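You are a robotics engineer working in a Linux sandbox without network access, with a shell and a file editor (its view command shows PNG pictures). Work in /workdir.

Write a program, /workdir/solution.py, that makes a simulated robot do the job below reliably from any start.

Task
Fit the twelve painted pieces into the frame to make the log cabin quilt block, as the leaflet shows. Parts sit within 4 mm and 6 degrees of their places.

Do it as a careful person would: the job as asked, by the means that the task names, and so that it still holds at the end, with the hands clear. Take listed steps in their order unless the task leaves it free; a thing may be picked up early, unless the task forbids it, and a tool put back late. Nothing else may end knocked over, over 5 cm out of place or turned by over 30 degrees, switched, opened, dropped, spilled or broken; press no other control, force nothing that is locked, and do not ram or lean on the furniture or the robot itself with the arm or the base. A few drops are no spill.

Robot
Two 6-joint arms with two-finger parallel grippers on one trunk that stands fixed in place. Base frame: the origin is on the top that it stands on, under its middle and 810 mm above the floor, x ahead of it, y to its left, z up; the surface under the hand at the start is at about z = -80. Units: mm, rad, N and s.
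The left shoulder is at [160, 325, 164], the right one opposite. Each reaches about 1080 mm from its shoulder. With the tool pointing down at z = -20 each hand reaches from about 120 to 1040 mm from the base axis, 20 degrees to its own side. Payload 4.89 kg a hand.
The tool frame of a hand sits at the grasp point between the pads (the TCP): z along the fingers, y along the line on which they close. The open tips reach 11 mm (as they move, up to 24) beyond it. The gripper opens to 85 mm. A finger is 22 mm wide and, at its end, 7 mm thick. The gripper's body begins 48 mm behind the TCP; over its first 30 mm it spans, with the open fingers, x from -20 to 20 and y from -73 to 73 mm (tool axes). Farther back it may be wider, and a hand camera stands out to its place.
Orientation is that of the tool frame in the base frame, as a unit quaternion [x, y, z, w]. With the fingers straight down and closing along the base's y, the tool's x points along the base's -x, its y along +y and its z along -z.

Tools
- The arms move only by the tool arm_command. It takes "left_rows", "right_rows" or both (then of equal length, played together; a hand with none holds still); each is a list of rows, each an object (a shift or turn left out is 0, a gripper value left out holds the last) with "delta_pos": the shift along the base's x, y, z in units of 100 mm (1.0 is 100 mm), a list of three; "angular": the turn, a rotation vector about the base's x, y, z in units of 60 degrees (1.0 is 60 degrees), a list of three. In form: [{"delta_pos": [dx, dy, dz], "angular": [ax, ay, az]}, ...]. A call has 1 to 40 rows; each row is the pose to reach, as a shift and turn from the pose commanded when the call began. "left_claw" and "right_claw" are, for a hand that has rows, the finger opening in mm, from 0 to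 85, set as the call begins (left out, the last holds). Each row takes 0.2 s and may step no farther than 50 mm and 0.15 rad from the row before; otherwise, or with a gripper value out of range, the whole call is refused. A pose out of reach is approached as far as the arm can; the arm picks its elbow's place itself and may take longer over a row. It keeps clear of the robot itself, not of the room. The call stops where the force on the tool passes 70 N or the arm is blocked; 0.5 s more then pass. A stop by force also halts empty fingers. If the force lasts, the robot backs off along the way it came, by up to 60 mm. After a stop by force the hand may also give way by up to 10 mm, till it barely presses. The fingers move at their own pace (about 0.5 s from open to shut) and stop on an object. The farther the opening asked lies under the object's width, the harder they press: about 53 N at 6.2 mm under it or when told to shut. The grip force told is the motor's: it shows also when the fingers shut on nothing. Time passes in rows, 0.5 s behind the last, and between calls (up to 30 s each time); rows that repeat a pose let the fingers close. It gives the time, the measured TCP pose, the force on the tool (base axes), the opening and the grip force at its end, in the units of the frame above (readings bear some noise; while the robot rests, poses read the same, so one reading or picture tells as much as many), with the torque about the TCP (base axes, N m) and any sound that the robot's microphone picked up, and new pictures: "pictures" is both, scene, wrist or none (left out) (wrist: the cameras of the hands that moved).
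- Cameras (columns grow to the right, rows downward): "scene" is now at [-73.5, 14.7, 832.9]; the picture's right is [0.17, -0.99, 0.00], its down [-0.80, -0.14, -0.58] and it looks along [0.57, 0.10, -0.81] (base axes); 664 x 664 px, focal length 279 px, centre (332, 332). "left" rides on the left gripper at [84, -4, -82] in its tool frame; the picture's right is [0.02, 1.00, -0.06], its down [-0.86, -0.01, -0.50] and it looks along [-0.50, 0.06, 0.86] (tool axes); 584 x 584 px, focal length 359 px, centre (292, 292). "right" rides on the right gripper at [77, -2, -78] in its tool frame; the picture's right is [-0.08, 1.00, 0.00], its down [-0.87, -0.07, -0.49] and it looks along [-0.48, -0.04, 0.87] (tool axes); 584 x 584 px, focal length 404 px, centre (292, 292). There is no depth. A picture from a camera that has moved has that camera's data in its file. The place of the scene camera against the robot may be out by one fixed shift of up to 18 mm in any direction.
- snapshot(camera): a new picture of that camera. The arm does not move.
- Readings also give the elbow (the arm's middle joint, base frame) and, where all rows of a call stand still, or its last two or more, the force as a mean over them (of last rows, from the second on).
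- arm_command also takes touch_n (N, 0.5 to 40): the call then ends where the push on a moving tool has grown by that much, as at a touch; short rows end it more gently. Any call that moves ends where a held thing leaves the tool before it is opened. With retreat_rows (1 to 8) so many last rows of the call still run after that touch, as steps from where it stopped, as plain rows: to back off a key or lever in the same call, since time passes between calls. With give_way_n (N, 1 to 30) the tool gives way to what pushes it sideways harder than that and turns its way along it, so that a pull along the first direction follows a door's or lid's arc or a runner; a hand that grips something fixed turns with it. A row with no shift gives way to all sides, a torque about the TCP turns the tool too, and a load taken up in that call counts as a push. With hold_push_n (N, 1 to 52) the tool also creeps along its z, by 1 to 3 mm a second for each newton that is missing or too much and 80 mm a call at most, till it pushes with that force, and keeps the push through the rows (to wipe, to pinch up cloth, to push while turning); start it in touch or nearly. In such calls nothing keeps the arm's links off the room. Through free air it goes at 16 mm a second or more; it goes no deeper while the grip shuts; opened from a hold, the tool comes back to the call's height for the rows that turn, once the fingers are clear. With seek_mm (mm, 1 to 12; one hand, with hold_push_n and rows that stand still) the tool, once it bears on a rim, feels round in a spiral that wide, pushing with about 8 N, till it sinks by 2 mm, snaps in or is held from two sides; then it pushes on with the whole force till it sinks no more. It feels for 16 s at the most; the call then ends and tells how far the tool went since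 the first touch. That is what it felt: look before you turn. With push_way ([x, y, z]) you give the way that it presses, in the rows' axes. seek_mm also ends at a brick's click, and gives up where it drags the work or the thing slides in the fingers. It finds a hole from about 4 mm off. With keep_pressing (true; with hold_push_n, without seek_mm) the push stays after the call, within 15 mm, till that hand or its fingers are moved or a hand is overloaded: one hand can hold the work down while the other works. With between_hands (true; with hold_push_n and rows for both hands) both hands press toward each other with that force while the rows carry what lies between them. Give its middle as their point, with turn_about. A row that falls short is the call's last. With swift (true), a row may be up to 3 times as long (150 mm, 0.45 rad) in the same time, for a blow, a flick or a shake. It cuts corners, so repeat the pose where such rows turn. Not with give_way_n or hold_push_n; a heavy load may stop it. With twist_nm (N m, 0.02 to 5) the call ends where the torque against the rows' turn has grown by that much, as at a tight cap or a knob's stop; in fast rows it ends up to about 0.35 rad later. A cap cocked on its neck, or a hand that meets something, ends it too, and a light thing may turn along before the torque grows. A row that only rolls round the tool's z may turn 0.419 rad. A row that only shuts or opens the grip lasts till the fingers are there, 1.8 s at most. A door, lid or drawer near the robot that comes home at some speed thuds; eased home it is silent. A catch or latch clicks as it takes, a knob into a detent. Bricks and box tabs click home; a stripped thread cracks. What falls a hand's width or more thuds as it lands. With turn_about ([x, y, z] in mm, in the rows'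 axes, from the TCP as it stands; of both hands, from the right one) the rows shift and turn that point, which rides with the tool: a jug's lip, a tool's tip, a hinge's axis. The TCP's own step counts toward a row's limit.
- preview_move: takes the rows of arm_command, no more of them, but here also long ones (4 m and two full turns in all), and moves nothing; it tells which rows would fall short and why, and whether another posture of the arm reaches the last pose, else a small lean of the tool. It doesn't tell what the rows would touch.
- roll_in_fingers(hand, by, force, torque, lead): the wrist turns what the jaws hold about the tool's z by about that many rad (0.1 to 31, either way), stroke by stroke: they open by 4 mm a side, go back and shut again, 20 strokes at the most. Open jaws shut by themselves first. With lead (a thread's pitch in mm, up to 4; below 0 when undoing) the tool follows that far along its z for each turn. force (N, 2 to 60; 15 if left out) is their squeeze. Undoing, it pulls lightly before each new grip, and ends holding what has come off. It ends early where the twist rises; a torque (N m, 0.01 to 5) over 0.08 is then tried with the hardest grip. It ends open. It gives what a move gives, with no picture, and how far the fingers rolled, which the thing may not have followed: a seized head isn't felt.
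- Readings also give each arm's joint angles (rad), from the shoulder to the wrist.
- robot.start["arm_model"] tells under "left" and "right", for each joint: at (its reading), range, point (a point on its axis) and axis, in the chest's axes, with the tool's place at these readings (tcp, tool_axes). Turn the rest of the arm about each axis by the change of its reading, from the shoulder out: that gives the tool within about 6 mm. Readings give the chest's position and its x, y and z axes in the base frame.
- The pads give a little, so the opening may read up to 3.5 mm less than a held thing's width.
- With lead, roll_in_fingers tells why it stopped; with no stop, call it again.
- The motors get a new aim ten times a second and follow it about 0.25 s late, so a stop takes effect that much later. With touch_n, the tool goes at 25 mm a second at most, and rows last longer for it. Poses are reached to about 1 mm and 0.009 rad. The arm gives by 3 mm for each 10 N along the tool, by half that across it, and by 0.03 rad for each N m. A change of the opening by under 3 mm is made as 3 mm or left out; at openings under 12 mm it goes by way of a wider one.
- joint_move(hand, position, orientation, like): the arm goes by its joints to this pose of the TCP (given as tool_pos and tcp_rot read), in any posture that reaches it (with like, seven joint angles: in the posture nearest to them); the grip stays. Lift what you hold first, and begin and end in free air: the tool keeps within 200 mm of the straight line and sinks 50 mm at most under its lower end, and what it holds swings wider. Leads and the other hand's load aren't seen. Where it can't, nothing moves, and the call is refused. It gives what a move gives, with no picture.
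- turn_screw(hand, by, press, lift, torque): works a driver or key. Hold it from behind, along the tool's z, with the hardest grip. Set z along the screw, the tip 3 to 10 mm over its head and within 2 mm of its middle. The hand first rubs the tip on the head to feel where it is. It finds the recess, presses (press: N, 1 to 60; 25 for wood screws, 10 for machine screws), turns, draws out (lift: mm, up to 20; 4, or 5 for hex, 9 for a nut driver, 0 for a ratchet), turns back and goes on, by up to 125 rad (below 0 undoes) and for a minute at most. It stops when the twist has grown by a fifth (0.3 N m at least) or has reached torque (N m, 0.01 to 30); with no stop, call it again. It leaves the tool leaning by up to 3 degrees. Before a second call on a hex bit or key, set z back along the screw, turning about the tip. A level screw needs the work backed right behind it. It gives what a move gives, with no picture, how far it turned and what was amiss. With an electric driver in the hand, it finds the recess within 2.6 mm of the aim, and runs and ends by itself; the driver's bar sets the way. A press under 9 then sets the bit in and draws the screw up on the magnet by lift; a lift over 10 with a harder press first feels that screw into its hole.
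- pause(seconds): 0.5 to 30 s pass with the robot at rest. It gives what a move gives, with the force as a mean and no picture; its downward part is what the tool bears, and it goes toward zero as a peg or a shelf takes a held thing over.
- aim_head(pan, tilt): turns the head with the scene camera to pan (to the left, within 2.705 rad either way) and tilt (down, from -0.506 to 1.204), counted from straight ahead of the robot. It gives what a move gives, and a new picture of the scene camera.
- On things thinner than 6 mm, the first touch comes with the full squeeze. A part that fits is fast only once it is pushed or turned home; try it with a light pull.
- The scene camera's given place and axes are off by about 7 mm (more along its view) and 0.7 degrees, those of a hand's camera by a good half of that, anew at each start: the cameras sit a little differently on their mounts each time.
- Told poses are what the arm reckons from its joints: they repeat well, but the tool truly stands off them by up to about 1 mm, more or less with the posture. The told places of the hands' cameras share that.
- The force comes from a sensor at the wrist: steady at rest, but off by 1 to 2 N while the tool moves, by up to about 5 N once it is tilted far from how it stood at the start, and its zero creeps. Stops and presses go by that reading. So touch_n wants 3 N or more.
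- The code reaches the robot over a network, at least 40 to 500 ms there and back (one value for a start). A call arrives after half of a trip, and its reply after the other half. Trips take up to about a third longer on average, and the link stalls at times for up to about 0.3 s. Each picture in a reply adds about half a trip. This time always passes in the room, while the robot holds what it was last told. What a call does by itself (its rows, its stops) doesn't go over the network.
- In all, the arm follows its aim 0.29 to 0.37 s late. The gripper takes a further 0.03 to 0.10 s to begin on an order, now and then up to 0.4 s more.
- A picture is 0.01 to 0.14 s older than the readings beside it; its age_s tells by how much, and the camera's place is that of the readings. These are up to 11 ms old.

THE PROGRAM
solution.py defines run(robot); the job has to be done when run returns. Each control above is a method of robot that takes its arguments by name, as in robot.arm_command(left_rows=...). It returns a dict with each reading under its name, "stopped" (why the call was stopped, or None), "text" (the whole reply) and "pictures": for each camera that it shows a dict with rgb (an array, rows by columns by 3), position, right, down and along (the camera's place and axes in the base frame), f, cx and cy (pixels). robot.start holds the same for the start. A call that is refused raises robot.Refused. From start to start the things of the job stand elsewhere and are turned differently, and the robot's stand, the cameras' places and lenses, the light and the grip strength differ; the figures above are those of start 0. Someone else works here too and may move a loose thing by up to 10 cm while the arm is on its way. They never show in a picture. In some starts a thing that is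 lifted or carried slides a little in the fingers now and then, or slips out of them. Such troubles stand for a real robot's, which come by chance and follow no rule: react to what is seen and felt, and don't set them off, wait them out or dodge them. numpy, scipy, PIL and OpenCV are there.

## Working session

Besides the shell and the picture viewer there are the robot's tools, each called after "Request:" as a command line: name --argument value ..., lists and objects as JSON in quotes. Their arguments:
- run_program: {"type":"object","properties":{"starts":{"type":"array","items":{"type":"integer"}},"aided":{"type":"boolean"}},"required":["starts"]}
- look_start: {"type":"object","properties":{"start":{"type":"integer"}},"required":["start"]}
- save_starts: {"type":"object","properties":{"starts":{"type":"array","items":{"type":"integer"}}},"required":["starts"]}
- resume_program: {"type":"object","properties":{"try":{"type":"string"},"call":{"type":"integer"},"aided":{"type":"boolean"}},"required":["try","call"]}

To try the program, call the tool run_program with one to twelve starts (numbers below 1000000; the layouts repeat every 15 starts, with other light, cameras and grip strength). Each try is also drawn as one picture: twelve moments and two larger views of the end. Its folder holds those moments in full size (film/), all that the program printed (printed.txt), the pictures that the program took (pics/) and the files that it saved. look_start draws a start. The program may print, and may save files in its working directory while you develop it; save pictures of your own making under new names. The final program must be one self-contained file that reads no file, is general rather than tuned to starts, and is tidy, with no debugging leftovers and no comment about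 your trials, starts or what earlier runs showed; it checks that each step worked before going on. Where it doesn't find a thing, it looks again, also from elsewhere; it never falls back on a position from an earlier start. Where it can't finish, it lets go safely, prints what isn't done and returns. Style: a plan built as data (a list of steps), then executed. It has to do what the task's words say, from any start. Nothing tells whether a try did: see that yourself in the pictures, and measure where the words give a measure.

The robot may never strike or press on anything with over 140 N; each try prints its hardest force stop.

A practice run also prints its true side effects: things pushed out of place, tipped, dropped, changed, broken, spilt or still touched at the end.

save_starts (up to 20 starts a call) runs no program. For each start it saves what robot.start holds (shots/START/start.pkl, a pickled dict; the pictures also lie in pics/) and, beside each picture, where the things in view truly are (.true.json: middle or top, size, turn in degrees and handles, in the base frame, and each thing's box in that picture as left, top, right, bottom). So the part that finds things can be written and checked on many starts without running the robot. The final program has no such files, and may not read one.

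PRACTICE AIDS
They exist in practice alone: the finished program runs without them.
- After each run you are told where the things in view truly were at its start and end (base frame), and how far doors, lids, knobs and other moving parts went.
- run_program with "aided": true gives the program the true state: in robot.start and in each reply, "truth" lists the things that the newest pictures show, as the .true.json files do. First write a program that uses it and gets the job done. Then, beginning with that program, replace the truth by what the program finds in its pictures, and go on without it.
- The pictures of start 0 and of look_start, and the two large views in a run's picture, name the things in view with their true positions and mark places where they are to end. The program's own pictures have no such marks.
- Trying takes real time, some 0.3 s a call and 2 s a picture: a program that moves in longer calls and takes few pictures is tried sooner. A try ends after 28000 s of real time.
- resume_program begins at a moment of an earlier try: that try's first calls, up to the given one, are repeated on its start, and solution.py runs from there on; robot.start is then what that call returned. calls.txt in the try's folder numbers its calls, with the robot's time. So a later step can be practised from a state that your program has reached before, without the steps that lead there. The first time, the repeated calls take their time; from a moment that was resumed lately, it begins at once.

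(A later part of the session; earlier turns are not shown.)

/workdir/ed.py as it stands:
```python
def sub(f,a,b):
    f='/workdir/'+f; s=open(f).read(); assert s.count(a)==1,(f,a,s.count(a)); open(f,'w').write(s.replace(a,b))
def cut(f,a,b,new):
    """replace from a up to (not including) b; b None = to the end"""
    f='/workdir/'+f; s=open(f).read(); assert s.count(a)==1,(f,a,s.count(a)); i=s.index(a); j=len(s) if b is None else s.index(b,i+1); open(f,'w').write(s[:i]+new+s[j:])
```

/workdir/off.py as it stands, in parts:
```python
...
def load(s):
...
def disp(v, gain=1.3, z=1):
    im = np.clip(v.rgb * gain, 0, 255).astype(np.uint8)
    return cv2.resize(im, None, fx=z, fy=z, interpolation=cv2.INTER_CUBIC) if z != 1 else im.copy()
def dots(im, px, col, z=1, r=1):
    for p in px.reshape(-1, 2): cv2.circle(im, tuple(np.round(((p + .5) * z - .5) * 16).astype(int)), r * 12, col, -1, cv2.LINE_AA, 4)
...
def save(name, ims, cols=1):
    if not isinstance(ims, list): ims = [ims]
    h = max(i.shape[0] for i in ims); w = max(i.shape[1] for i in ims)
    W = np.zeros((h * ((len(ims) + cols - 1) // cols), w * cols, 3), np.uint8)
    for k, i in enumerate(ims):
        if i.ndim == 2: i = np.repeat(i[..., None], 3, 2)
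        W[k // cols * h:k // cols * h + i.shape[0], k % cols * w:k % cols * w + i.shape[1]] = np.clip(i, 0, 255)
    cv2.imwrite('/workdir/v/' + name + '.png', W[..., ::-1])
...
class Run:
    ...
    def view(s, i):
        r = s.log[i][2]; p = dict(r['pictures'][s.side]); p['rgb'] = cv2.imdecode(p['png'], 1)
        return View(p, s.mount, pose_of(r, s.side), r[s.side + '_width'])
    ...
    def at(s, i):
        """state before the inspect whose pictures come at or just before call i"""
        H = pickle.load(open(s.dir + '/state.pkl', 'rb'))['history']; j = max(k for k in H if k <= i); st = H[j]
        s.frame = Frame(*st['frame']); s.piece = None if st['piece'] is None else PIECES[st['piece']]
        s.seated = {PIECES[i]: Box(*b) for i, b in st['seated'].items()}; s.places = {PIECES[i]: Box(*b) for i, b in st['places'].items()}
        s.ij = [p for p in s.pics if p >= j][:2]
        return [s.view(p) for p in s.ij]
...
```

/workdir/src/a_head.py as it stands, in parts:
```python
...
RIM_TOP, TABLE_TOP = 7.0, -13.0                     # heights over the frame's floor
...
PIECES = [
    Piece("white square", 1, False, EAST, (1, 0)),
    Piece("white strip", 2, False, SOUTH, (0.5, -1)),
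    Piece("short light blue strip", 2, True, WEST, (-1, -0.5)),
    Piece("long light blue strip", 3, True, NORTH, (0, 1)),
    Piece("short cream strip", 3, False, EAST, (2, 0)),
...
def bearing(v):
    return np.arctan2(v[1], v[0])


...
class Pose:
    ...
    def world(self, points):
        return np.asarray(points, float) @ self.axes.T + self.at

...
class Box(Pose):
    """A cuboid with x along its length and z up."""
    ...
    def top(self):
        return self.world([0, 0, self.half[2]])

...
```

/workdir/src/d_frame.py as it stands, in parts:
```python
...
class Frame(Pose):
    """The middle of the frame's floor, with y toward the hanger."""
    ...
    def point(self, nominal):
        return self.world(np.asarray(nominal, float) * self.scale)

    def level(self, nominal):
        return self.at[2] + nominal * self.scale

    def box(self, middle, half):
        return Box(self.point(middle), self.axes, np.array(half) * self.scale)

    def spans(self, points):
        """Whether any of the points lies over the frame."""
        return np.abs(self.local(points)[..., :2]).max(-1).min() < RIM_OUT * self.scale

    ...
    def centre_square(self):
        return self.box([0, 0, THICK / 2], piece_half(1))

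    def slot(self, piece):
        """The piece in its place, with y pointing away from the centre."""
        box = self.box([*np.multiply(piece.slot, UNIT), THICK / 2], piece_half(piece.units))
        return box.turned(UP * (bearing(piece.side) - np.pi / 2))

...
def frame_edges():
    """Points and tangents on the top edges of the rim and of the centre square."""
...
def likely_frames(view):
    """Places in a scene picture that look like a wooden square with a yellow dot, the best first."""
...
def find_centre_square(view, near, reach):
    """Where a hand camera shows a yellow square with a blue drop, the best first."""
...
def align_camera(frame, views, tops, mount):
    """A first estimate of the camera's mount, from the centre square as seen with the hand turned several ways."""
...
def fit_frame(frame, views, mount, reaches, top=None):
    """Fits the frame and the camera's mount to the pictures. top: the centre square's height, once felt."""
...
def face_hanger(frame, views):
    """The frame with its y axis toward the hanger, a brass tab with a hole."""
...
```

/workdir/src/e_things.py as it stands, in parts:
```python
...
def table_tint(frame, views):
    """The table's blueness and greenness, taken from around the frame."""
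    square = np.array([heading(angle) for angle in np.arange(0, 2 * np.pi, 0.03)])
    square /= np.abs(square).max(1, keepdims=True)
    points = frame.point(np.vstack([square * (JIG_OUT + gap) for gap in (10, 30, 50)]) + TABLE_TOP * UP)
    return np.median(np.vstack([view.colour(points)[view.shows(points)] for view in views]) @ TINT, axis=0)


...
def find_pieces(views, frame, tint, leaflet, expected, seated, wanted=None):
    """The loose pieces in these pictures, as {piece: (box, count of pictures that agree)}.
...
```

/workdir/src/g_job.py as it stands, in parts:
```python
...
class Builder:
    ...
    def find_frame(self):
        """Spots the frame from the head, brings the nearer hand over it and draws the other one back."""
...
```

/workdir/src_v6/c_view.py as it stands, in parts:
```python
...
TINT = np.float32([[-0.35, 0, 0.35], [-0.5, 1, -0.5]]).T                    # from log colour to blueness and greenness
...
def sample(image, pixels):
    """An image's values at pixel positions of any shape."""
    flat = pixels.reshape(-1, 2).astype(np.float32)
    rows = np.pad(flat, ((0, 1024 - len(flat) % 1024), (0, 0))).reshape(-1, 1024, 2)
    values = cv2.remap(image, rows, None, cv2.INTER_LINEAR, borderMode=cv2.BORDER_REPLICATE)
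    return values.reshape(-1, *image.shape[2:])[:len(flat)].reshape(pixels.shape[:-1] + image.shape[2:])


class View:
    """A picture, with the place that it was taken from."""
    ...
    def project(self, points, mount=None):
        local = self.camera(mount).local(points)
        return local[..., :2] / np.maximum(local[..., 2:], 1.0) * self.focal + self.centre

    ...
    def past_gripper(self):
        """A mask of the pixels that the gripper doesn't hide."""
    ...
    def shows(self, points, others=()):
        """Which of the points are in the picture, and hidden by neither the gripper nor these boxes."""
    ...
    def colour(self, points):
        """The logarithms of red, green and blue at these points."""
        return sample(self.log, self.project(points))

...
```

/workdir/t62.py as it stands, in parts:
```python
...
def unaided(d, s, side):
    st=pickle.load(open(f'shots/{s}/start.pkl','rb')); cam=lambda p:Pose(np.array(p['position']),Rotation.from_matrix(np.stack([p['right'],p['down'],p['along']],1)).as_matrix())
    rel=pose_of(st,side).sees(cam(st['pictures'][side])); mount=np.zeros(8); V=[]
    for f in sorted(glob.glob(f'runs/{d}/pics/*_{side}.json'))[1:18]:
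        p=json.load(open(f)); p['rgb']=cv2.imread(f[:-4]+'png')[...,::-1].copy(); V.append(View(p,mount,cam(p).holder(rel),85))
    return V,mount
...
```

View /workdir/v/lf9008.png

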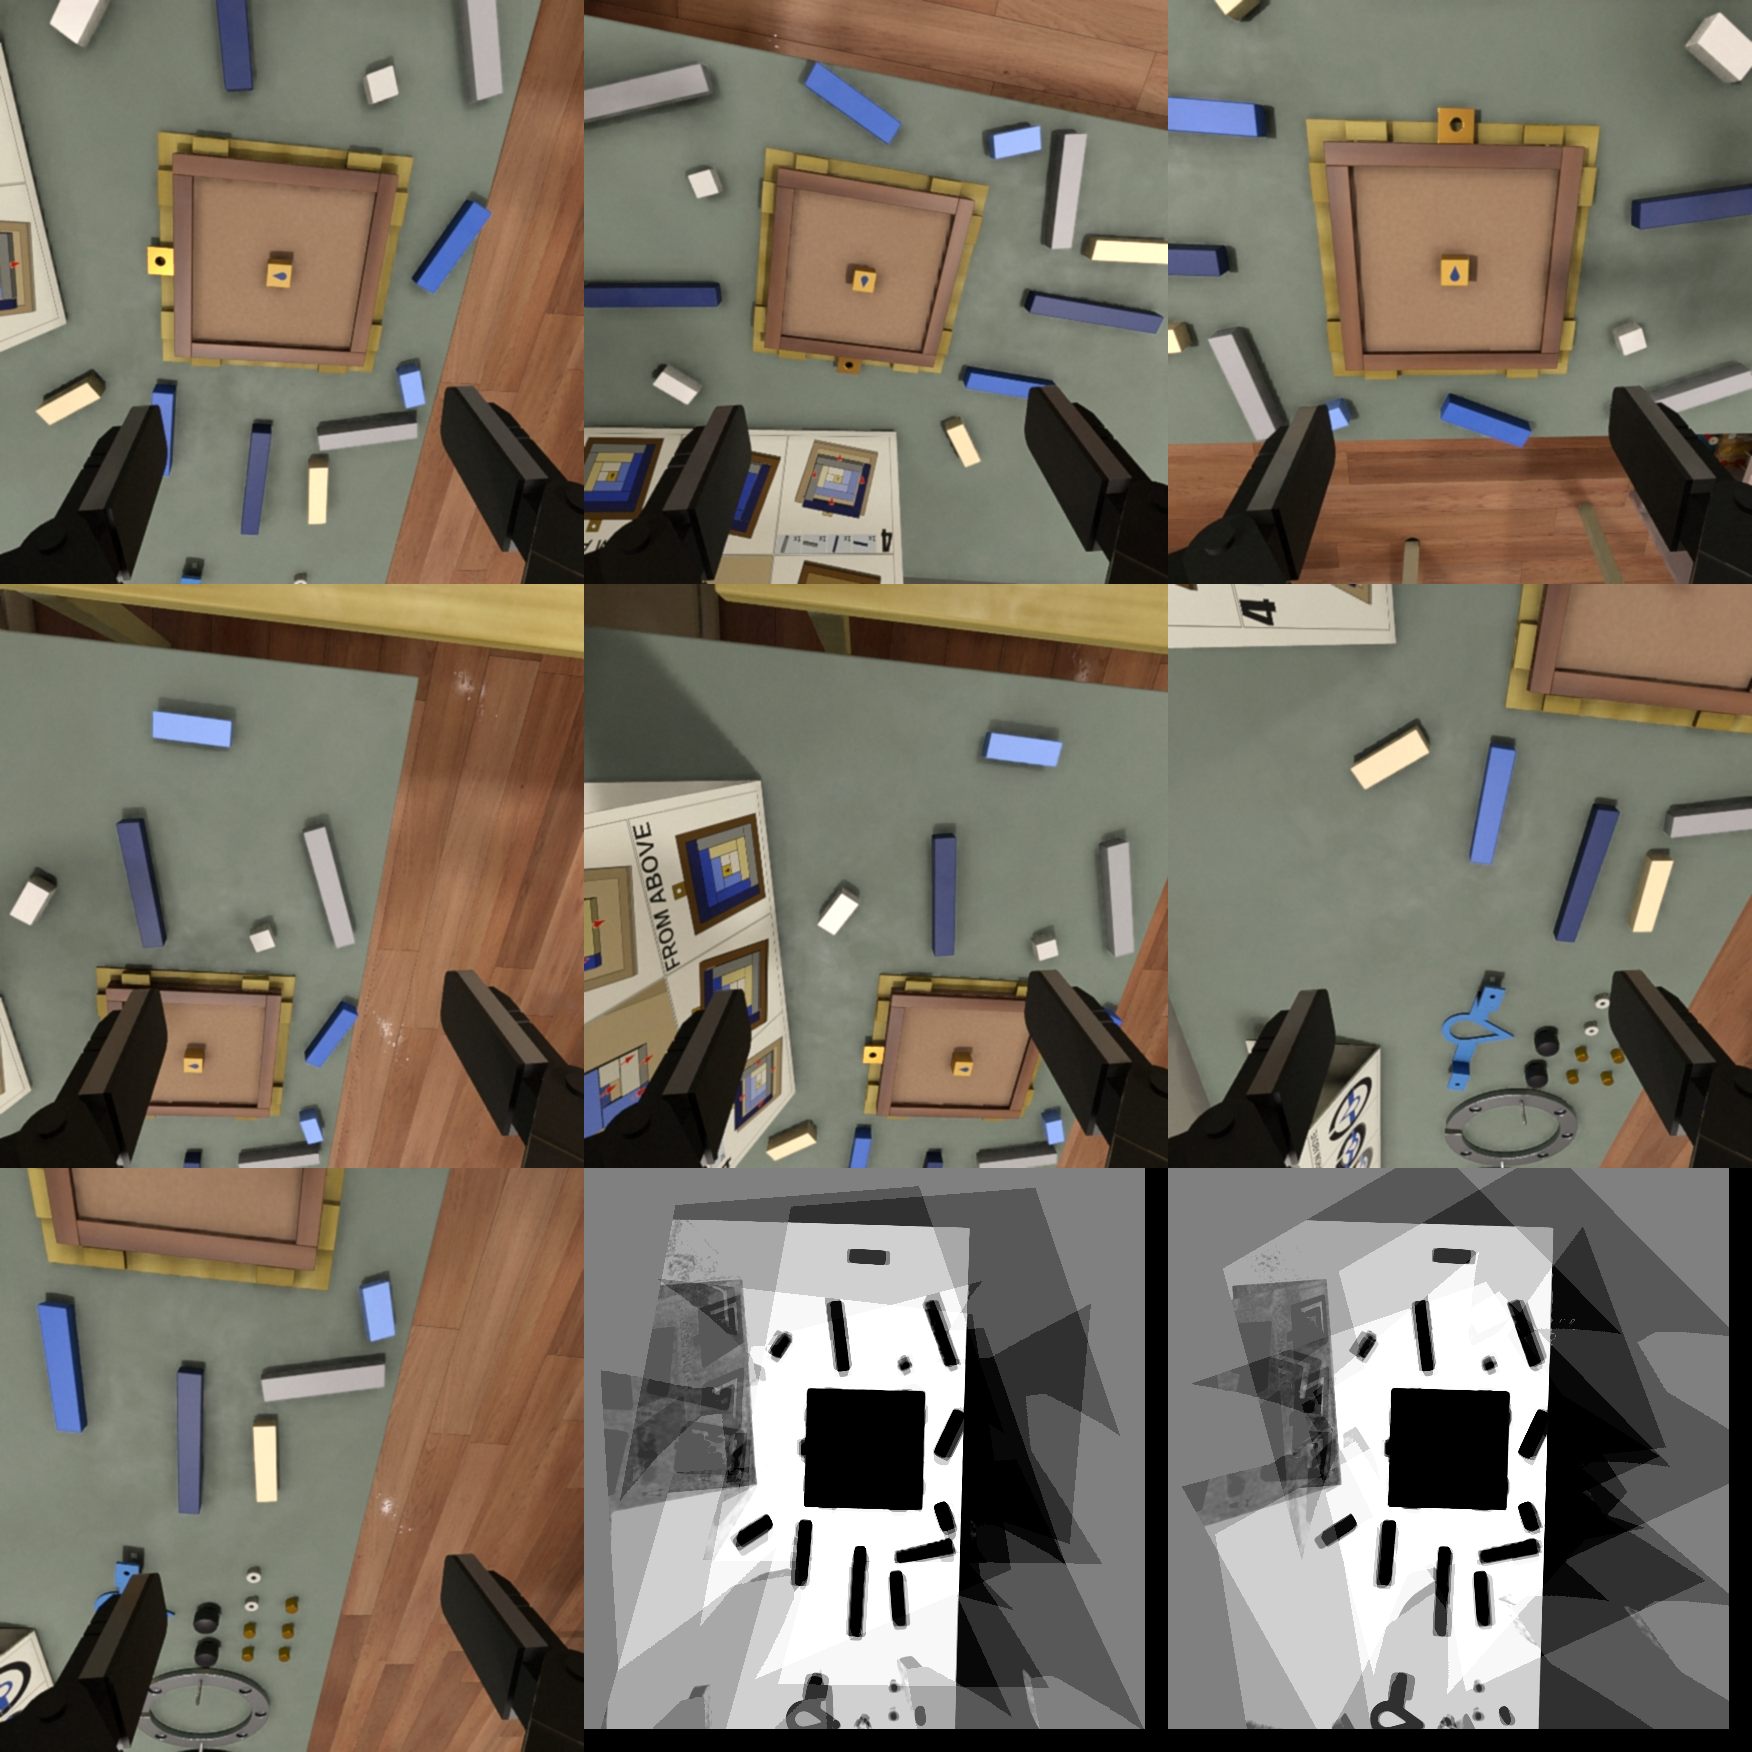

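```bash
cd /workdir && cat > t63.py <<'EOF'
"""collect survey views of all recorded starts"""
from off import *
import multiprocessing as mp
from t62 import unaided
cv2.setNumThreads(1)
D={}
for d in sorted(glob.glob('runs/0[12]*_start*')):
    if os.path.exists(d+'/state.pkl') and int(d[5:8]) in (15,16,17,18,19,20,21,26,27): D[int(d.split('start')[1])]=os.path.basename(d)
def get(s):
    if s in D:
        R=Run(D[s]); H=pickle.load(open(R.dir+'/state.pkl','rb'))['history']; st=H[min(H)]
        return Frame(*st['frame']),[R.view(i) for i in R.pics[2:9]],R.tint,R.leaflet,{PIECES[i]:Box(*b) for i,b in st['places'].items()}
    side='left' if s%15 in (0,1,14) else 'right'
    V,mount=unaided(os.path.basename(glob.glob(f'runs/*_start{s}')[0]),s,side); fn=f'v/fit{s}.pkl'; views=V[1:8]
    if not os.path.exists(fn):
        near=Frame(*pickle.load(open('layouts.pkl','rb'))[s%15]['frame']).at.copy(); near[2]=-45
        f=find_frame(V[0],near); top=f.centre_square.top; f=align_camera(f,views[:3],[find_centre_square(v,top,60)[0] for v in views[:3]],mount)
        f,_=fit_frame(f,views[:3],mount,[7,5,4,3,2,2]); f=face_hanger(f,views[:3]); f,sh=fit_frame(f,views,mount,[7,5,4,3,2,2],Frame(*pickle.load(open('layouts.pkl','rb'))[s%15]['frame']).centre_square.top[2])
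        pickle.dump(((f.at,f.axes,f.scale),mount),open(fn,'wb'))
    f,m=pickle.load(open(fn,'rb')); f=Frame(*f); mount[:]=m; tint=table_tint(f,views); lf=Box(*pickle.load(open('layouts.pkl','rb'))[s%15]['leaflet'])
    return f,views,tint,lf,None
ALL=sorted(D)+[1005,2011,3002,4008,5014,6005,7011,8002,9008,10014,11005,12011]
def one(s):
    try: f,views,tint,lf,P=get(s)
    except Exception as e: return f'{s} {e!r}'
    if P is None: P={p:b for p,(b,_) in find_pieces(views,f,tint,lf,{},{}).items()}
    xs=np.linspace(-.9,.9,40)*lf.half[0]
    paper=lf.world([[x,-lf.half[1]+9,lf.half[2]] for x in xs]); tab=paper-25*f.axes[:,1]; tab[:,2]=f.level(TABLE_TOP)
    dp=np.median(np.vstack([(v.colour(paper)-v.colour(tab))[v.shows(paper)&v.shows(tab)] for v in views]),0)
    out=[]
    for grp in ((0,1),(4,5),(8,9)):
        t=[sample(v.tint,v.project(P[PIECES[i]].top[None]))[0]-tint for i in grp if PIECES[i] in P for v in views if v.shows(P[PIECES[i]].top[None],[lf])[0]]
        out.append(np.median(t,0) if t else np.full(2,np.nan))
    return f'{s:6d} n{len(P)} paper {np.linalg.norm(dp@TINT):.3f} {(dp@TINT).round(2)} bright {dp.mean():.2f} | '+' '.join(f'{np.linalg.norm(o):.3f}' for o in out)
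if __name__=='__main__':
    with mp.Pool(2) as Pl:
        for r in Pl.imap(one,ALL): print(r,flush=True)
EOF
echo ok
```

```text
ok
```

Request:
save_starts --starts '[1005,2011,3002,4008,5014,6005,7011,8002,10014,11005,12011]'

```text
shots/1005: start.pkl, pics/000_scene.true.json, pics/000_right.true.json, pics/000_left.true.json
shots/2011: start.pkl, pics/000_scene.true.json, pics/000_right.true.json, pics/000_left.true.json
shots/3002: start.pkl, pics/000_scene.true.json, pics/000_right.true.json, pics/000_left.true.json
shots/4008: start.pkl, pics/000_scene.true.json, pics/000_right.true.json, pics/000_left.true.json
shots/5014: start.pkl, pics/000_scene.true.json, pics/000_right.true.json, pics/000_left.true.json
shots/6005: start.pkl, pics/000_scene.true.json, pics/000_right.true.json, pics/000_left.true.json
shots/7011: start.pkl, pics/000_scene.true.json, pics/000_right.true.json, pics/000_left.true.json
shots/8002: start.pkl, pics/000_scene.true.json, pics/000_right.true.json, pics/000_left.true.json
shots/10014: start.pkl, pics/000_scene.true.json, pics/000_right.true.json, pics/000_left.true.json
shots/11005: start.pkl, pics/000_scene.true.json, pics/000_right.true.json, pics/000_left.true.json
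shots/12011: start.pkl, pics/000_scene.true.json, pics/000_right.true.json, pics/000_left.true.json
```

```bash
cd /workdir && time python3 t63.py > v/t63.txt; wc -l v/t63.txt; sort -k4 -n v/t63.txt | head -24; echo; sort -t'|' -k2 -n v/t63.txt | head -8; echo; awk '{print $NF, $0}' v/t63.txt | sort -n | head -10; echo; sed 's/.*bright //' v/t63.txt | cut -d' ' -f1 | sort -n | tr '\n' ' '
```

```text
67 v/t63.txt
 11005 n12 paper 0.051 [-0.02 -0.04] bright 0.42 | 0.069 0.072 0.082
  8002 n8 paper 0.053 [-0.01 -0.05] bright -0.05 | 0.114 0.090 nan
  9008 n12 paper 0.053 [-0.02 -0.05] bright 0.38 | 0.071 0.081 0.090
    58 n12 paper 0.054 [-0.02 -0.05] bright 0.46 | 0.049 0.087 0.078
    81 n12 paper 0.054 [-0.03 -0.05] bright 0.50 | 0.067 0.079 0.085
    50 n12 paper 0.059 [-0.01 -0.06] bright 0.39 | 0.064 0.067 0.080
    49 n12 paper 0.067 [-0.02 -0.06] bright 0.28 | 0.078 0.062 0.088
    28 n12 paper 0.068 [-0.02 -0.06] bright 0.31 | 0.072 0.087 0.092
    29 n12 paper 0.068 [-0.01 -0.07] bright 0.48 | 0.069 0.078 0.089
    44 n12 paper 0.068 [-0.01 -0.07] bright 0.35 | 0.075 0.077 0.094
    75 n12 paper 0.069 [-0.01 -0.07] bright 0.54 | 0.077 0.073 0.092
  7011 n12 paper 0.069 [-0.01 -0.07] bright 0.19 | 0.048 0.082 0.077
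    41 n12 paper 0.070 [-0.02 -0.07] bright 0.46 | 0.085 0.089 0.092
    52 n12 paper 0.070 [-0.01 -0.07] bright 0.54 | 0.066 0.083 0.081
    34 n12 paper 0.071 [-0.02 -0.07] bright 0.24 | 0.079 0.086 0.088
    51 n12 paper 0.075 [-0.   -0.07] bright 0.40 | 0.088 0.072 0.104
    56 n12 paper 0.077 [-0.01 -0.08] bright 0.48 | 0.078 0.092 0.096
  3002 n12 paper 0.077 [-0.01 -0.08] bright 0.43 | 0.079 0.084 0.108
    57 n12 paper 0.078 [-0.02 -0.08] bright 0.27 | 0.072 0.102 0.091
    61 n12 paper 0.079 [-0.   -0.08] bright 0.17 | 0.077 0.072 0.097
    63 n12 paper 0.079 [-0.02 -0.08] bright 0.46 | 0.077 0.092 0.092
    25 n12 paper 0.081 [-0.02 -0.08] bright 0.45 | 0.080 0.095 0.092
    37 n12 paper 0.082 [-0.01 -0.08] bright 0.23 | 0.087 0.073 0.099
    17 n12 paper 0.083 [-0.01 -0.08] bright 0.18 | 0.080 0.084 0.095

    18 n1 paper 0.122 [-0.01 -0.12] bright 0.49 | nan nan nan
  7011 n12 paper 0.069 [-0.01 -0.07] bright 0.19 | 0.048 0.082 0.077
    58 n12 paper 0.054 [-0.02 -0.05] bright 0.46 | 0.049 0.087 0.078
    50 n12 paper 0.059 [-0.01 -0.06] bright 0.39 | 0.064 0.067 0.080
    52 n12 paper 0.070 [-0.01 -0.07] bright 0.54 | 0.066 0.083 0.081
    81 n12 paper 0.054 [-0.03 -0.05] bright 0.50 | 0.067 0.079 0.085
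    29 n12 paper 0.068 [-0.01 -0.07] bright 0.48 | 0.069 0.078 0.089
 11005 n12 paper 0.051 [-0.02 -0.04] bright 0.42 | 0.069 0.072 0.082

nan     18 n1 paper 0.122 [-0.01 -0.12] bright 0.49 | nan nan nan
nan   8002 n8 paper 0.053 [-0.01 -0.05] bright -0.05 | 0.114 0.090 nan
0.077   7011 n12 paper 0.069 [-0.01 -0.07] bright 0.19 | 0.048 0.082 0.077
0.078     58 n12 paper 0.054 [-0.02 -0.05] bright 0.46 | 0.049 0.087 0.078
0.080     50 n12 paper 0.059 [-0.01 -0.06] bright 0.39 | 0.064 0.067 0.080
0.081     52 n12 paper 0.070 [-0.01 -0.07] bright 0.54 | 0.066 0.083 0.081
0.082  11005 n12 paper 0.051 [-0.02 -0.04] bright 0.42 | 0.069 0.072 0.082
0.085     81 n12 paper 0.054 [-0.03 -0.05] bright 0.50 | 0.067 0.079 0.085
0.088     34 n12 paper 0.071 [-0.02 -0.07] bright 0.24 | 0.079 0.086 0.088
0.088     49 n12 paper 0.067 [-0.02 -0.06] bright 0.28 | 0.078 0.062 0.088

-0.05 0.17 0.18 0.19 0.19 0.19 0.19 0.21 0.21 0.22 0.23 0.23 0.23 0.24 0.24 0.25 0.26 0.27 0.27 0.27 0.28 0.28 0.28 0.28 0.29 0.29 0.30 0.31 0.32 0.33 0.33 0.34 0.35 0.35 0.36 0.37 0.38 0.38 0.39 0.39 0.40 0.42 0.42 0.42 0.43 0.43 0.43 0.43 0.45 0.45 0.46 0.46 0.46 0.46 0.46 0.48 0.48 0.49 0.49 0.49 0.50 0.50 0.51 0.53 0.54 0.54 0.55 
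real	1m43.142s
user	3m6.295s
sys	0m7.859s
```

```bash
cd /workdir && cat reg.py; cat reg2.py; sed -n 79,100p off.py | cut -c1-260; cat > t64.py <<'EOF'
"""tints of light pieces in close looks"""
from t63 import *
def one(s):
    R=Run(D[s]); H=pickle.load(open(R.dir+'/state.pkl','rb'))['history']; ks=sorted(H); out=[]
    for a,b in zip(ks,ks[1:]):
        i=H[a]['piece']
        if i is None or PIECES[i].blue: continue
        if i in H[b]['seated']: box=Box(*H[b]['seated'][i])
        elif i in H[a]['places'] and i in H[b]['places'] and not R.frame.spans(H[a]['places'][i][0]) and np.allclose(H[b]['places'][i][0],R.frame.slot(PIECES[i]).at,atol=3): box=Box(*H[a]['places'][i])
        else: continue
        for j in [j for j in R.pics if j>=a][:2]:
            v=R.view(j); pts=box.world(np.array(list(product(np.linspace(-0.6, 0.6, 12), (-0.4, 0, 0.4), [1]))) * box.half); pts=pts[v.shows(pts)]
            if len(pts)<4: continue
            raw=cv2.imdecode(R.log[j][2]['pictures'][R.side]['png'],1).astype(np.float32)
            t=np.median(sample(v.tint,v.project(pts)),0)-R.tint; m=np.linalg.norm(v.tint-R.tint,axis=-1)<.025; m&=v.past_gripper()>0; m=cv2.erode(np.uint8(m),np.ones((5,5)))>0
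            tb=np.percentile(v.rgb[m].mean(-1),[50,99]) if m.sum()>200 else [np.nan]*2
            out.append([s,j,i,*t,np.median(sample(v.rgb,v.project(pts)).mean(-1)),*tb,*np.median(sample(raw,v.project(pts)),0),*R.tint])
    return out
if __name__=='__main__':
    with mp.Pool(2) as Pl: A=np.array([r for o in Pl.map(one,[s for s in D if s!=18]) for r in o])
    np.save('v/t64.npy',A); np.set_printoptions(precision=3)
    d=np.hypot(A[:,3],A[:,4]); print(len(A)); print(A[np.argsort(d)[:14]])
    for g in ((0,1),(4,5),(8,9)):
        m=np.isin(A[:,2],g); print(g,'d',np.percentile(d[m],[0,1,5,50]),'blue',np.percentile(A[m,3],[0,1,50,99,100]),'green',np.percentile(A[m,4],[0,1,50,99,100]),'bright',np.percentile(A[m,5],[0,1,5,50]))
    print('table',np.nanpercentile(A[:,6],[0,1,50,99,100]),np.nanpercentile(A[:,7],[50,90,99,100]))
EOF
time python3 t64.py
```

```text
"""regression over logged inspections: python3 reg.py TAG [runs glob ...]"""
from off import *
import multiprocessing as mp, time
cv2.setNumThreads(1)
_cand=candidates; KEY=[None,0]
os.makedirs('/tmp/cand',exist_ok=True)
def candidates(view,frame,tint,known):
    KEY[1]+=1; f=f'/tmp/cand/{KEY[0]}_{KEY[1]}.pkl'
    if os.path.exists(f) and not os.environ.get('FRESH'): return [(m,PIECES[i],Box(*b)) for m,i,b in pickle.load(open(f,'rb'))]
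    c=[g for g in _cand(view,frame,tint,known) if np.abs(frame.local(g[2].at)).max()<150]
    pickle.dump([(m,PIECES.index(p),(b.at,b.axes,b.half)) for m,p,b in c],open(f,'wb')); return c
def truths(R,i):
    return [t for t in R.log[i][2].get('truth') or [] if t['name'].startswith('painted')]
def one(d):
    try: R=Run(d); H=pickle.load(open(R.dir+'/state.pkl','rb'))['history']
    except Exception as e: return []
    out=[]; last=None; same=0
    for j in sorted(H):
        if H[j]['piece'] is None: continue
        ij=[p for p in R.pics if p>=j][:2]
        if len(ij)<2: continue
        p=PIECES[H[j]['piece']]; fr=Frame(*H[j]['frame'])
        ts=[t for t in truths(R,ij[1]) if round(t['size'][0]/24/fr.scale)==p.units]
        ts=[t for t in ts if np.abs(fr.local(np.array(t['centre']))).max()<135]
        ts=[t for t in ts if not any(np.linalg.norm(b[0]-t['centre'])<5 for i,b in H[j]['seated'].items() if PIECES[i]!=p)]
        if not ts: continue
        t=ts[0]; c=np.array(t['centre'],float)
        same=same+1 if last is not None and np.linalg.norm(last-c)<.5 else 0; last=c
        V=R.at(j)
        if same>7 or p in R.seated or max(np.linalg.norm(v.project(c)-[292,230]) for v in V)>150: continue
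        t0=time.time(); KEY[:]=f'{d}_{j}',0
        fr=follow_frame(R.frame,V,[*R.places.values(),*R.seated.values(),R.frame.centre_square])
        seated={q:fr.carries(R.frame.sees(b)) for q,b in R.seated.items()}; lost=[]
        for q,b in list(seated.items()):
            others=[o for o in seated.values() if o is not b]+fr.solids()[:5]
            s=follow_piece(q,b,V,R.tint,others)
            if s and is_seated(s,fr.slot(q)): seated[q]=at_rest(s,fr)
            else: lost.append(q.name); R.places[q]=s or b; del seated[q]
        f=find_pieces(V,fr,R.tint,R.leaflet,{q:b for q,b in R.places.items() if np.abs(fr.local(b.at)).max()<150},seated,p)
        slot=fr.slot(p); tl=slot.local(c); tt=min(t['tilt']%90,90-t['tilt']%90)
        r=dict(run=d,j=ij[1],name=p.name,true=tl,ttilt=tt,lost=[n for n in lost if not any(q.name==n and f[q][1]>1 and is_seated(f[q][0],fr.slot(q)) for q in f)],t=time.time()-t0,side=60<t['tilt']<120)
        if p in f:
            b,n=f[p]; r.update(n=n,err=slot.local(b.at)-tl,tilt=np.degrees(b.tilt),seated=is_seated(b,slot))
        out.append(r)
    return out
if __name__=='__main__':
    ds=sorted(os.path.basename(d) for g in (sys.argv[2:] or ['014','015','017']) for d in glob.glob(f'/workdir/runs/{g}*'))
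    with mp.Pool(2) as P: res=sum(P.map(one,ds,1),[])
    pickle.dump(res,open(f'/tmp/reg_{sys.argv[1]}.pkl','wb'))
    E=[]
    for r in res:
        bad='n' not in r or r['n']<2 or np.linalg.norm(r['err'])>2.2 or abs(r['tilt']-r['ttilt'])>4 or (r['ttilt']==0 and r['tilt']>.1) or r['lost']
        if bad: print(r['run'][:3]+r['run'][9:],r['j'],r['name'][:-6],r['true'].round(),r['ttilt'],'|',*((r['n'],r['err'].round(1),round(r['tilt']),r['seated']) if 'n' in r else ['MISSED']),r['lost'] or '')
        if r.get('seated'): E.append(r['err'])
    print(len(res),'cases; seated',len(E),np.mean(E,0),np.std(E,0),np.abs(E).max(0),'time',np.mean([r['t'] for r in res]).round(1),max(r['t'] for r in res))
"""regression for loose pieces on the table: python3 reg2.py runs..."""
from off import *
import multiprocessing as mp, time
cv2.setNumThreads(1)
def one(d):
    R=Run(d); H=pickle.load(open(R.dir+'/state.pkl','rb'))['history']; out=[]
    for j in sorted(H):
        if H[j]['piece'] is None or H[j]['piece'] not in H[j]['places']: continue
        p=PIECES[H[j]['piece']]; fr=Frame(*H[j]['frame']); b0=Box(*H[j]['places'][H[j]['piece']])
        if fr.spans(b0.at): continue
        V=R.at(j)
        if len(V)<2: continue
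        ts=[(b,t) for n,b,t in true_boxes(R.log[R.ij[1]][2]['truth'],fr.scale) if n==p.units and np.linalg.norm(b.at-b0.at)<8]
        if not ts: continue
        others=[R.leaflet,*R.seated.values(),*fr.solids()[:5]]
        m,_,b,n=weigh([(p,b0)],V,fr,R.tint,others)[0]
        out.append((d,R.ij[1],p.name,m,n,b.local(ts[0][0].at),np.degrees(b.tilt),ts[0][1]))
    return out
if __name__=='__main__':
    ds=sorted(os.path.basename(d) for g in sys.argv[1:] for d in glob.glob(f'/workdir/runs/{g}*'))
    with mp.Pool(2) as P: res=sum(P.map(one,ds,1),[])
    for r in res:
        if r[4]<2 or r[3]<.5 or (r[6]>.1 and r[7]%90==0): print(r[0][:3]+r[0][9:],*r[1:3],round(r[3],2),r[4],r[5].round(1),round(r[6],1),r[7])
    print(len(res),np.percentile([r[3] for r in res],[1,5,25,50]),np.std([r[5] for r in res],0))
        """state before the inspect whose pictures come at or just before call i"""
        H = pickle.load(open(s.dir + '/state.pkl', 'rb'))['history']; j = max(k for k in H if k <= i); st = H[j]
        s.frame = Frame(*st['frame']); s.piece = None if st['piece'] is None else PIECES[st['piece']]
        s.seated = {PIECES[i]: Box(*b) for i, b in st['seated'].items()}; s.places = {PIECES[i]: Box(*b) for i, b in st['places'].items()}
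        s.ij = [p for p in s.pics if p >= j][:2]
        return [s.view(p) for p in s.ij]
    def truth(s, i, near=130):
        for t in s.log[i][2].get('truth') or []:
            l = s.frame.local(np.array(t['centre']))
            if t['name'].startswith('painted') and np.abs(l).max() < near: print('   true', round(t['size'][0] / 24 / s.frame.scale), l.round(0), round(t['yaw'] - np.degrees(bearing(s.frame.axes[:, 0]))) % 180, t['tilt'])
    def builder(s, i):
        """a Builder in the state after the inspect that ends at call i"""
        class Rb: start = s.log[0][2]
        b = Builder(Rb); b.arm = b.arms[s.side == 'right']; V = s.at(i)
        b.arm.mount = s.mount; b.arm.leaflet = s.leaflet; b.arm.reply = s.log[i][2]; b.arm.aim = b.arm.pose
        b.frame, b.tint, b.places, b.seated = s.frame, s.tint, dict(s.places), dict(s.seated)
        b.note_table(Table(b.frame, [s.view(p) for p in s.pics[2:9]], b.tint, []))
        it = iter(V); b.look = lambda *a: next(it)
        b.inspect(s.piece, s.places[s.piece].top if s.piece in s.places else s.frame.at, 0, 0)
        return b
1210
[[ 47.     91.      4.     -0.001   0.001  98.64   96.74  105.149  89.164  90.164  82.     -0.029   0.054]
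 [ 47.     90.      4.     -0.     -0.002 101.587  98.302 106.281  90.743  91.913  83.819  -0.029   0.054]
 [ 54.    113.      5.     -0.003  -0.001  89.945  85.986 107.633  82.     95.162  84.742   0.011   0.126]
 [ 54.    114.      5.     -0.001   0.005  83.432  81.096  91.761  77.292  91.388  80.694   0.011   0.126]
 [ 68.    120.      4.     -0.004  -0.003  88.709  94.807 108.08   86.848  83.791  74.75   -0.04    0.056]
 [ 32.    246.      8.     -0.002   0.006  81.379  99.188 107.986  78.9    81.973  67.494  -0.047   0.096]
 [ 65.     96.      5.      0.003   0.006  97.469  94.886 106.071  81.053  93.831  84.18    0.008   0.112]
 [ 17.     98.      4.     -0.002   0.006  83.16   95.008 107.817  91.928  90.436  75.807  -0.063   0.068]
 [ 32.     42.      1.      0.006   0.005  59.374  95.943 104.194  51.365  51.222  59.46   -0.047   0.096]
 [ 43.    173.      8.     -0.003  -0.008  75.176  95.519 104.361  80.189  74.156  61.73   -0.055   0.072]
 [ 45.    117.      5.      0.001   0.01   88.791  97.386 109.749  68.646  75.023  63.775  -0.027   0.138]
 [ 65.     97.      5.      0.001   0.011  89.787  96.019 104.186  81.234  93.528  83.462   0.008   0.112]
 [ 33.    228.      9.     -0.001  -0.014  75.586  98.867 109.566  74.938  74.68   61.427  -0.068   0.148]
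 [ 46.     25.      0.     -0.001   0.015  82.796 101.52  110.038  64.98   72.951  63.345  -0.008   0.105]]
(0, 1) d [0.007 0.05  0.062 0.095] blue [-0.04  -0.027 -0.005  0.03   0.152] green [-0.302 -0.135 -0.094 -0.049  0.018] bright [ 43.645  62.128 125.348 165.362]
(4, 5) d [0.002 0.005 0.062 0.087] blue [-0.127 -0.119 -0.08  -0.     0.007] green [-0.103 -0.096 -0.029  0.018  0.031] bright [ 59.674  83.429 111.877 146.878]
(8, 9) d [0.006 0.075 0.081 0.111] blue [-0.006 -0.005  0.008  0.034  0.034] green [-0.148 -0.144 -0.11  -0.075  0.006] bright [ 48.814  81.219  95.742 116.429]
table [ 69.894  83.254  95.512 106.432 112.04 ] [105.748 112.498 120.02  128.915]
real	0m37.222s
user	1m4.771s
sys	0m7.268s
```

```bash
cd /workdir && python3 - <<'EOF'
from ed import *
sub('t64.py',"            if len(pts)<4: continue\n","            if len(pts)<4 or not any(np.linalg.norm(box.at-t['centre'])<3 for t in R.log[j][2]['truth'] if t['name'].startswith('painted')): continue\n")
sub('t64.py',"[:14]]","[:12]]")
EOF
python3 t64.py; python3 - <<'EOF'
from t63 import *
ims=[]
for s in (7011,58,11005,8002,4008,50):
    f,views,tint,lf,P=get(s); ims.append(disp(views[0],1.1)); print(s,tint,f.at,f.scale)
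save('grey',ims,3)
EOF
```

```text
1180
[[ 58.     31.      0.     -0.008  -0.049 163.905  88.3   105.658 170.578 155.553 133.     -0.077   0.078]
 [ 58.     20.      0.     -0.008  -0.049 159.959  93.159 104.074 172.477 156.937 134.875  -0.077   0.078]
 [ 58.     32.      0.     -0.007  -0.05  162.039  88.027 105.686 184.143 168.093 144.039  -0.077   0.078]
 [ 58.     19.      0.     -0.007  -0.051 177.147  92.531 111.912 169.043 153.803 132.288  -0.077   0.078]
 [ 53.    112.      5.     -0.043  -0.038 122.211  93.199 102.439 156.253 141.319 107.02   -0.085   0.123]
 [ 29.    143.      0.     -0.004  -0.057 148.318  92.799 104.204 165.975 149.95  131.328  -0.075   0.077]
 [ 29.    119.      0.      0.002  -0.057 163.573  92.309 105.18  172.11  157.923 139.066  -0.075   0.077]
 [ 53.    123.      5.     -0.041  -0.04  129.556  95.192 106.286 164.088 148.705 112.947  -0.085   0.123]
 [ 29.     32.      0.      0.002  -0.057 160.912  93.769 104.394 182.278 166.917 147.152  -0.075   0.077]
 [ 49.    113.      5.     -0.054  -0.022 134.088  91.199  95.921 161.752 151.567 111.829  -0.071   0.136]
 [ 53.    111.      5.     -0.044  -0.037 127.563  94.914 103.826 161.747 146.072 110.073  -0.085   0.123]
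 [ 53.     86.      4.     -0.043  -0.04  121.347  91.874  98.171 157.885 142.614 108.505  -0.085   0.123]]
(0, 1) d [0.049 0.057 0.063 0.095] blue [-0.04  -0.026 -0.005  0.026  0.032] green [-0.136 -0.133 -0.094 -0.057 -0.049] bright [ 82.046 110.706 137.923 165.777]
(4, 5) d [0.057 0.058 0.067 0.088] blue [-0.127 -0.119 -0.08  -0.044 -0.041] green [-0.103 -0.096 -0.029  0.018  0.031] bright [ 94.188 110.778 122.448 147.373]
(8, 9) d [0.074 0.077 0.083 0.112] blue [-0.006 -0.005  0.008  0.034  0.034] green [-0.148 -0.144 -0.11  -0.077 -0.074] bright [ 79.088  88.628  96.449 116.506]
table [ 69.894  83.276  95.477 106.51  112.04 ] [105.699 112.37  119.869 128.915]
7011 [-0.03  0.12] [ 740.2  -250.01  -63.58] 0.9268237799571971
58 [-0.08  0.08] [ 616.78 -224.64  -62.02] 0.9790413319074756
11005 [-0.03  0.04] [ 740.25 -220.64  -63.82] 0.9302686410575829
8002 [-0.06  0.16] [ 784.74 -283.57  -61.63] 1.0679429416975166
4008 [-0.07  0.02] [ 748.77 -254.4   -62.67] 0.9311526562063844
50 [-0.06  0.06] [ 782.38 -261.34  -62.91] 1.0507405156282765
```

View /workdir/v/grey.png

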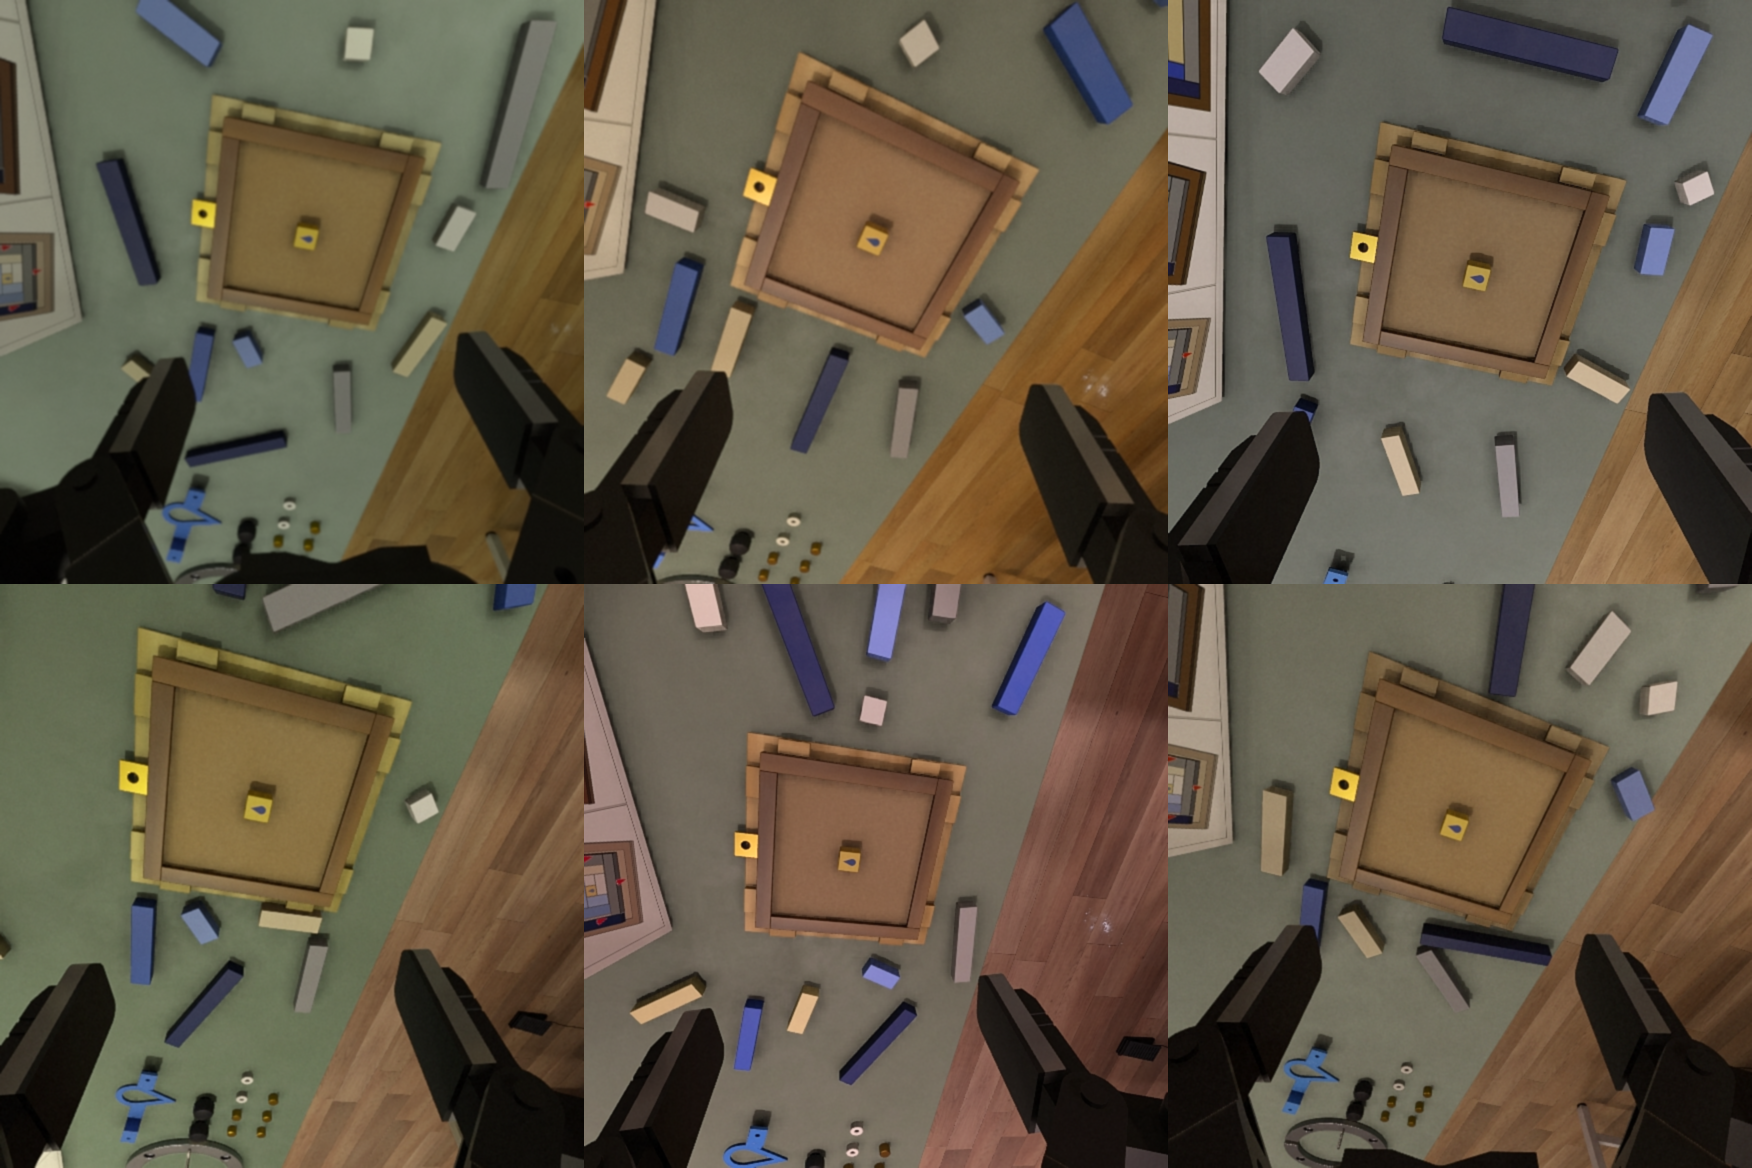

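```bash
cd /workdir && sed -e 's/or PIECES\[i\].blue: continue/or not PIECES[i].blue: continue/' -e 's/((0,1),(4,5),(8,9))/((2,3),(6,7),(10,11))/' -e 's/np.argsort(d)\[:12\]/np.argsort(A[:,3])[:8]/' -e 's/t64.npy/t65.npy/' t64.py > t65.py && python3 t65.py
cat > t66.py <<'EOF'
from t63 import *
s=8002; side='right'
V,mount=unaided('028_start8002',s,side); views=V[1:8]
st=pickle.load(open(f'shots/{s}/start.pkl','rb')); near=likely_frames(View(st['pictures']['scene']))[0]; near[2]=-45
f=find_frame(V[0],near); print(f.at,f.scale,np.degrees(bearing(f.axes[:,0])))
top=f.centre_square.top; f=align_camera(f,views[:3],[find_centre_square(v,top,60)[0] for v in views[:3]],mount); print(f.at,mount)
ims=[]
def show(f,sh,v):
    print(f.at,round(f.scale,3),round(sh,2),mount[:3],mount[3:]*1e3); im=disp(v,1.3,2); dots(im,v.project(f.point(frame_edges()[0])),(0,255,255),2,2); ims.append(cv2.resize(im,(876,876)))
f,sh=fit_frame(f,views[:3],mount,[7,5,4,3,2,2]); show(f,sh,views[0]); f=face_hanger(f,views[:3])
f,sh=fit_frame(f,views,mount,[7,5,4,3,2,2]); show(f,sh,views[1])
f,sh=fit_frame(f,V[1:10],mount,[7,5,4,3,2,2]); show(f,sh,V[8])
f,sh=fit_frame(f,V[1:10],mount,[7,5,4,3,2,2],-42.5); show(f,sh,V[9])
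save('f8002',ims,2)
EOF
python3 t66.py; head -24 runs/028_start8002/calls.txt | tr '\n' ';'; ls runs/028_start8002/pics | grep png | head -20 | tr '\n' ' '
```

```text
1150
[[ 67.    222.     11.      0.094  -0.22   63.018  93.295 103.388  75.141  70.91   84.684  -0.053   0.101]
 [ 85.    214.     11.      0.099  -0.217  70.418  94.071 103.76   72.432  70.434  91.6    -0.024   0.084]
 [ 85.    229.     11.      0.1    -0.222  68.496  90.127 100.399  67.241  65.901  85.518  -0.024   0.084]
 [ 37.    226.     11.      0.103  -0.2    58.864  95.564 104.386  70.03   67.558  83.84   -0.045   0.087]
 [ 46.    198.     10.      0.105  -0.241  66.934 100.071 106.385  58.778  59.454  81.408  -0.008   0.105]
 [ 81.    171.     10.      0.107  -0.184  67.26   90.232 108.1    51.858  53.982  62.414  -0.046   0.134]
 [ 85.    211.     10.      0.109  -0.237  69.584  95.753 102.914  65.7    64.578  84.562  -0.024   0.084]
 [ 50.    173.     10.      0.11   -0.2    52.489  98.71  114.17   52.533  49.131  60.092  -0.062   0.064]]
(2, 3) d [0.2   0.209 0.22  0.263] blue [0.129 0.135 0.181 0.246 0.254] green [-0.286 -0.278 -0.191 -0.135 -0.128] bright [ 75.217  90.296 105.58  129.412]
(6, 7) d [0.29  0.298 0.315 0.382] blue [0.192 0.208 0.28  0.409 0.461] green [-0.388 -0.374 -0.251 -0.171 -0.162] bright [56.021 62.192 72.55  89.459]
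(10, 11) d [0.213 0.227 0.243 0.32 ] blue [0.094 0.104 0.168 0.267 0.339] green [-0.429 -0.398 -0.268 -0.199 -0.184] bright [36.011 40.25  45.381 57.486]
table [ 78.467  85.359  95.698 106.305 111.279] [105.703 111.883 118.409 123.879]
[ 790.   -279.    -63.63] 1.0350000000000001 88.0
[ 785.1  -280.51  -60.11] [-2.41 -2.44 -0.42  0.    0.01  0.   -0.    0.  ]
[ 785.07 -283.02  -52.45] 1.01 0.95 [ 0.38 -1.08  2.95] [ 0.45 -1.34 -1.79 -1.66 -0.55]
[ 785.34 -283.3   -59.91] 1.018 0.94 [ 0.51 -4.46  6.81] [ 0.52 -1.85 -5.89 -2.37 -1.8 ]
[ 785.17 -282.54  -60.87] 1.018 0.94 [ 0.65 -4.41  7.1 ] [ 1.56 -2.07 -6.07 -0.52 -1.21]
[ 785.17 -282.54  -60.83] 1.018 0.94 [ 0.66 -4.39  7.07] [ 1.55 -2.1  -6.1  -0.5  -1.19]
1 1.6 s arm_command;2 2.7 s arm_command;3 5.7 s arm_command;4 8.3 s arm_command;5 10.7 s arm_command;6 14.2 s arm_command;7 19.1 s arm_command;8 20.7 s arm_command;9 24.3 s arm_command;10 26.9 s arm_command;11 30.8 s arm_command;12 33.3 s arm_command;13 38.0 s arm_command;14 42.9 s arm_command;15 44.5 s arm_command;16 46.5 s arm_command;17 49.0 s arm_command;18 50.6 s arm_command;19 64.4 s arm_command;20 66.3 s arm_command;21 71.2 s arm_command;22 72.8 s arm_command;23 76.7 s arm_command;24 78.7 s arm_command;000_left.png 000_right.png 000_scene.png 005_right.png 006_right.png 007_right.png 010_right.png 012_right.png 013_right.png 015_right.png 016_right.png 018_right.png 021_right.png 026_right.png 028_right.png 031_right.png 035_right.png 044_right.png 045_right.png 046_right.png 
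```

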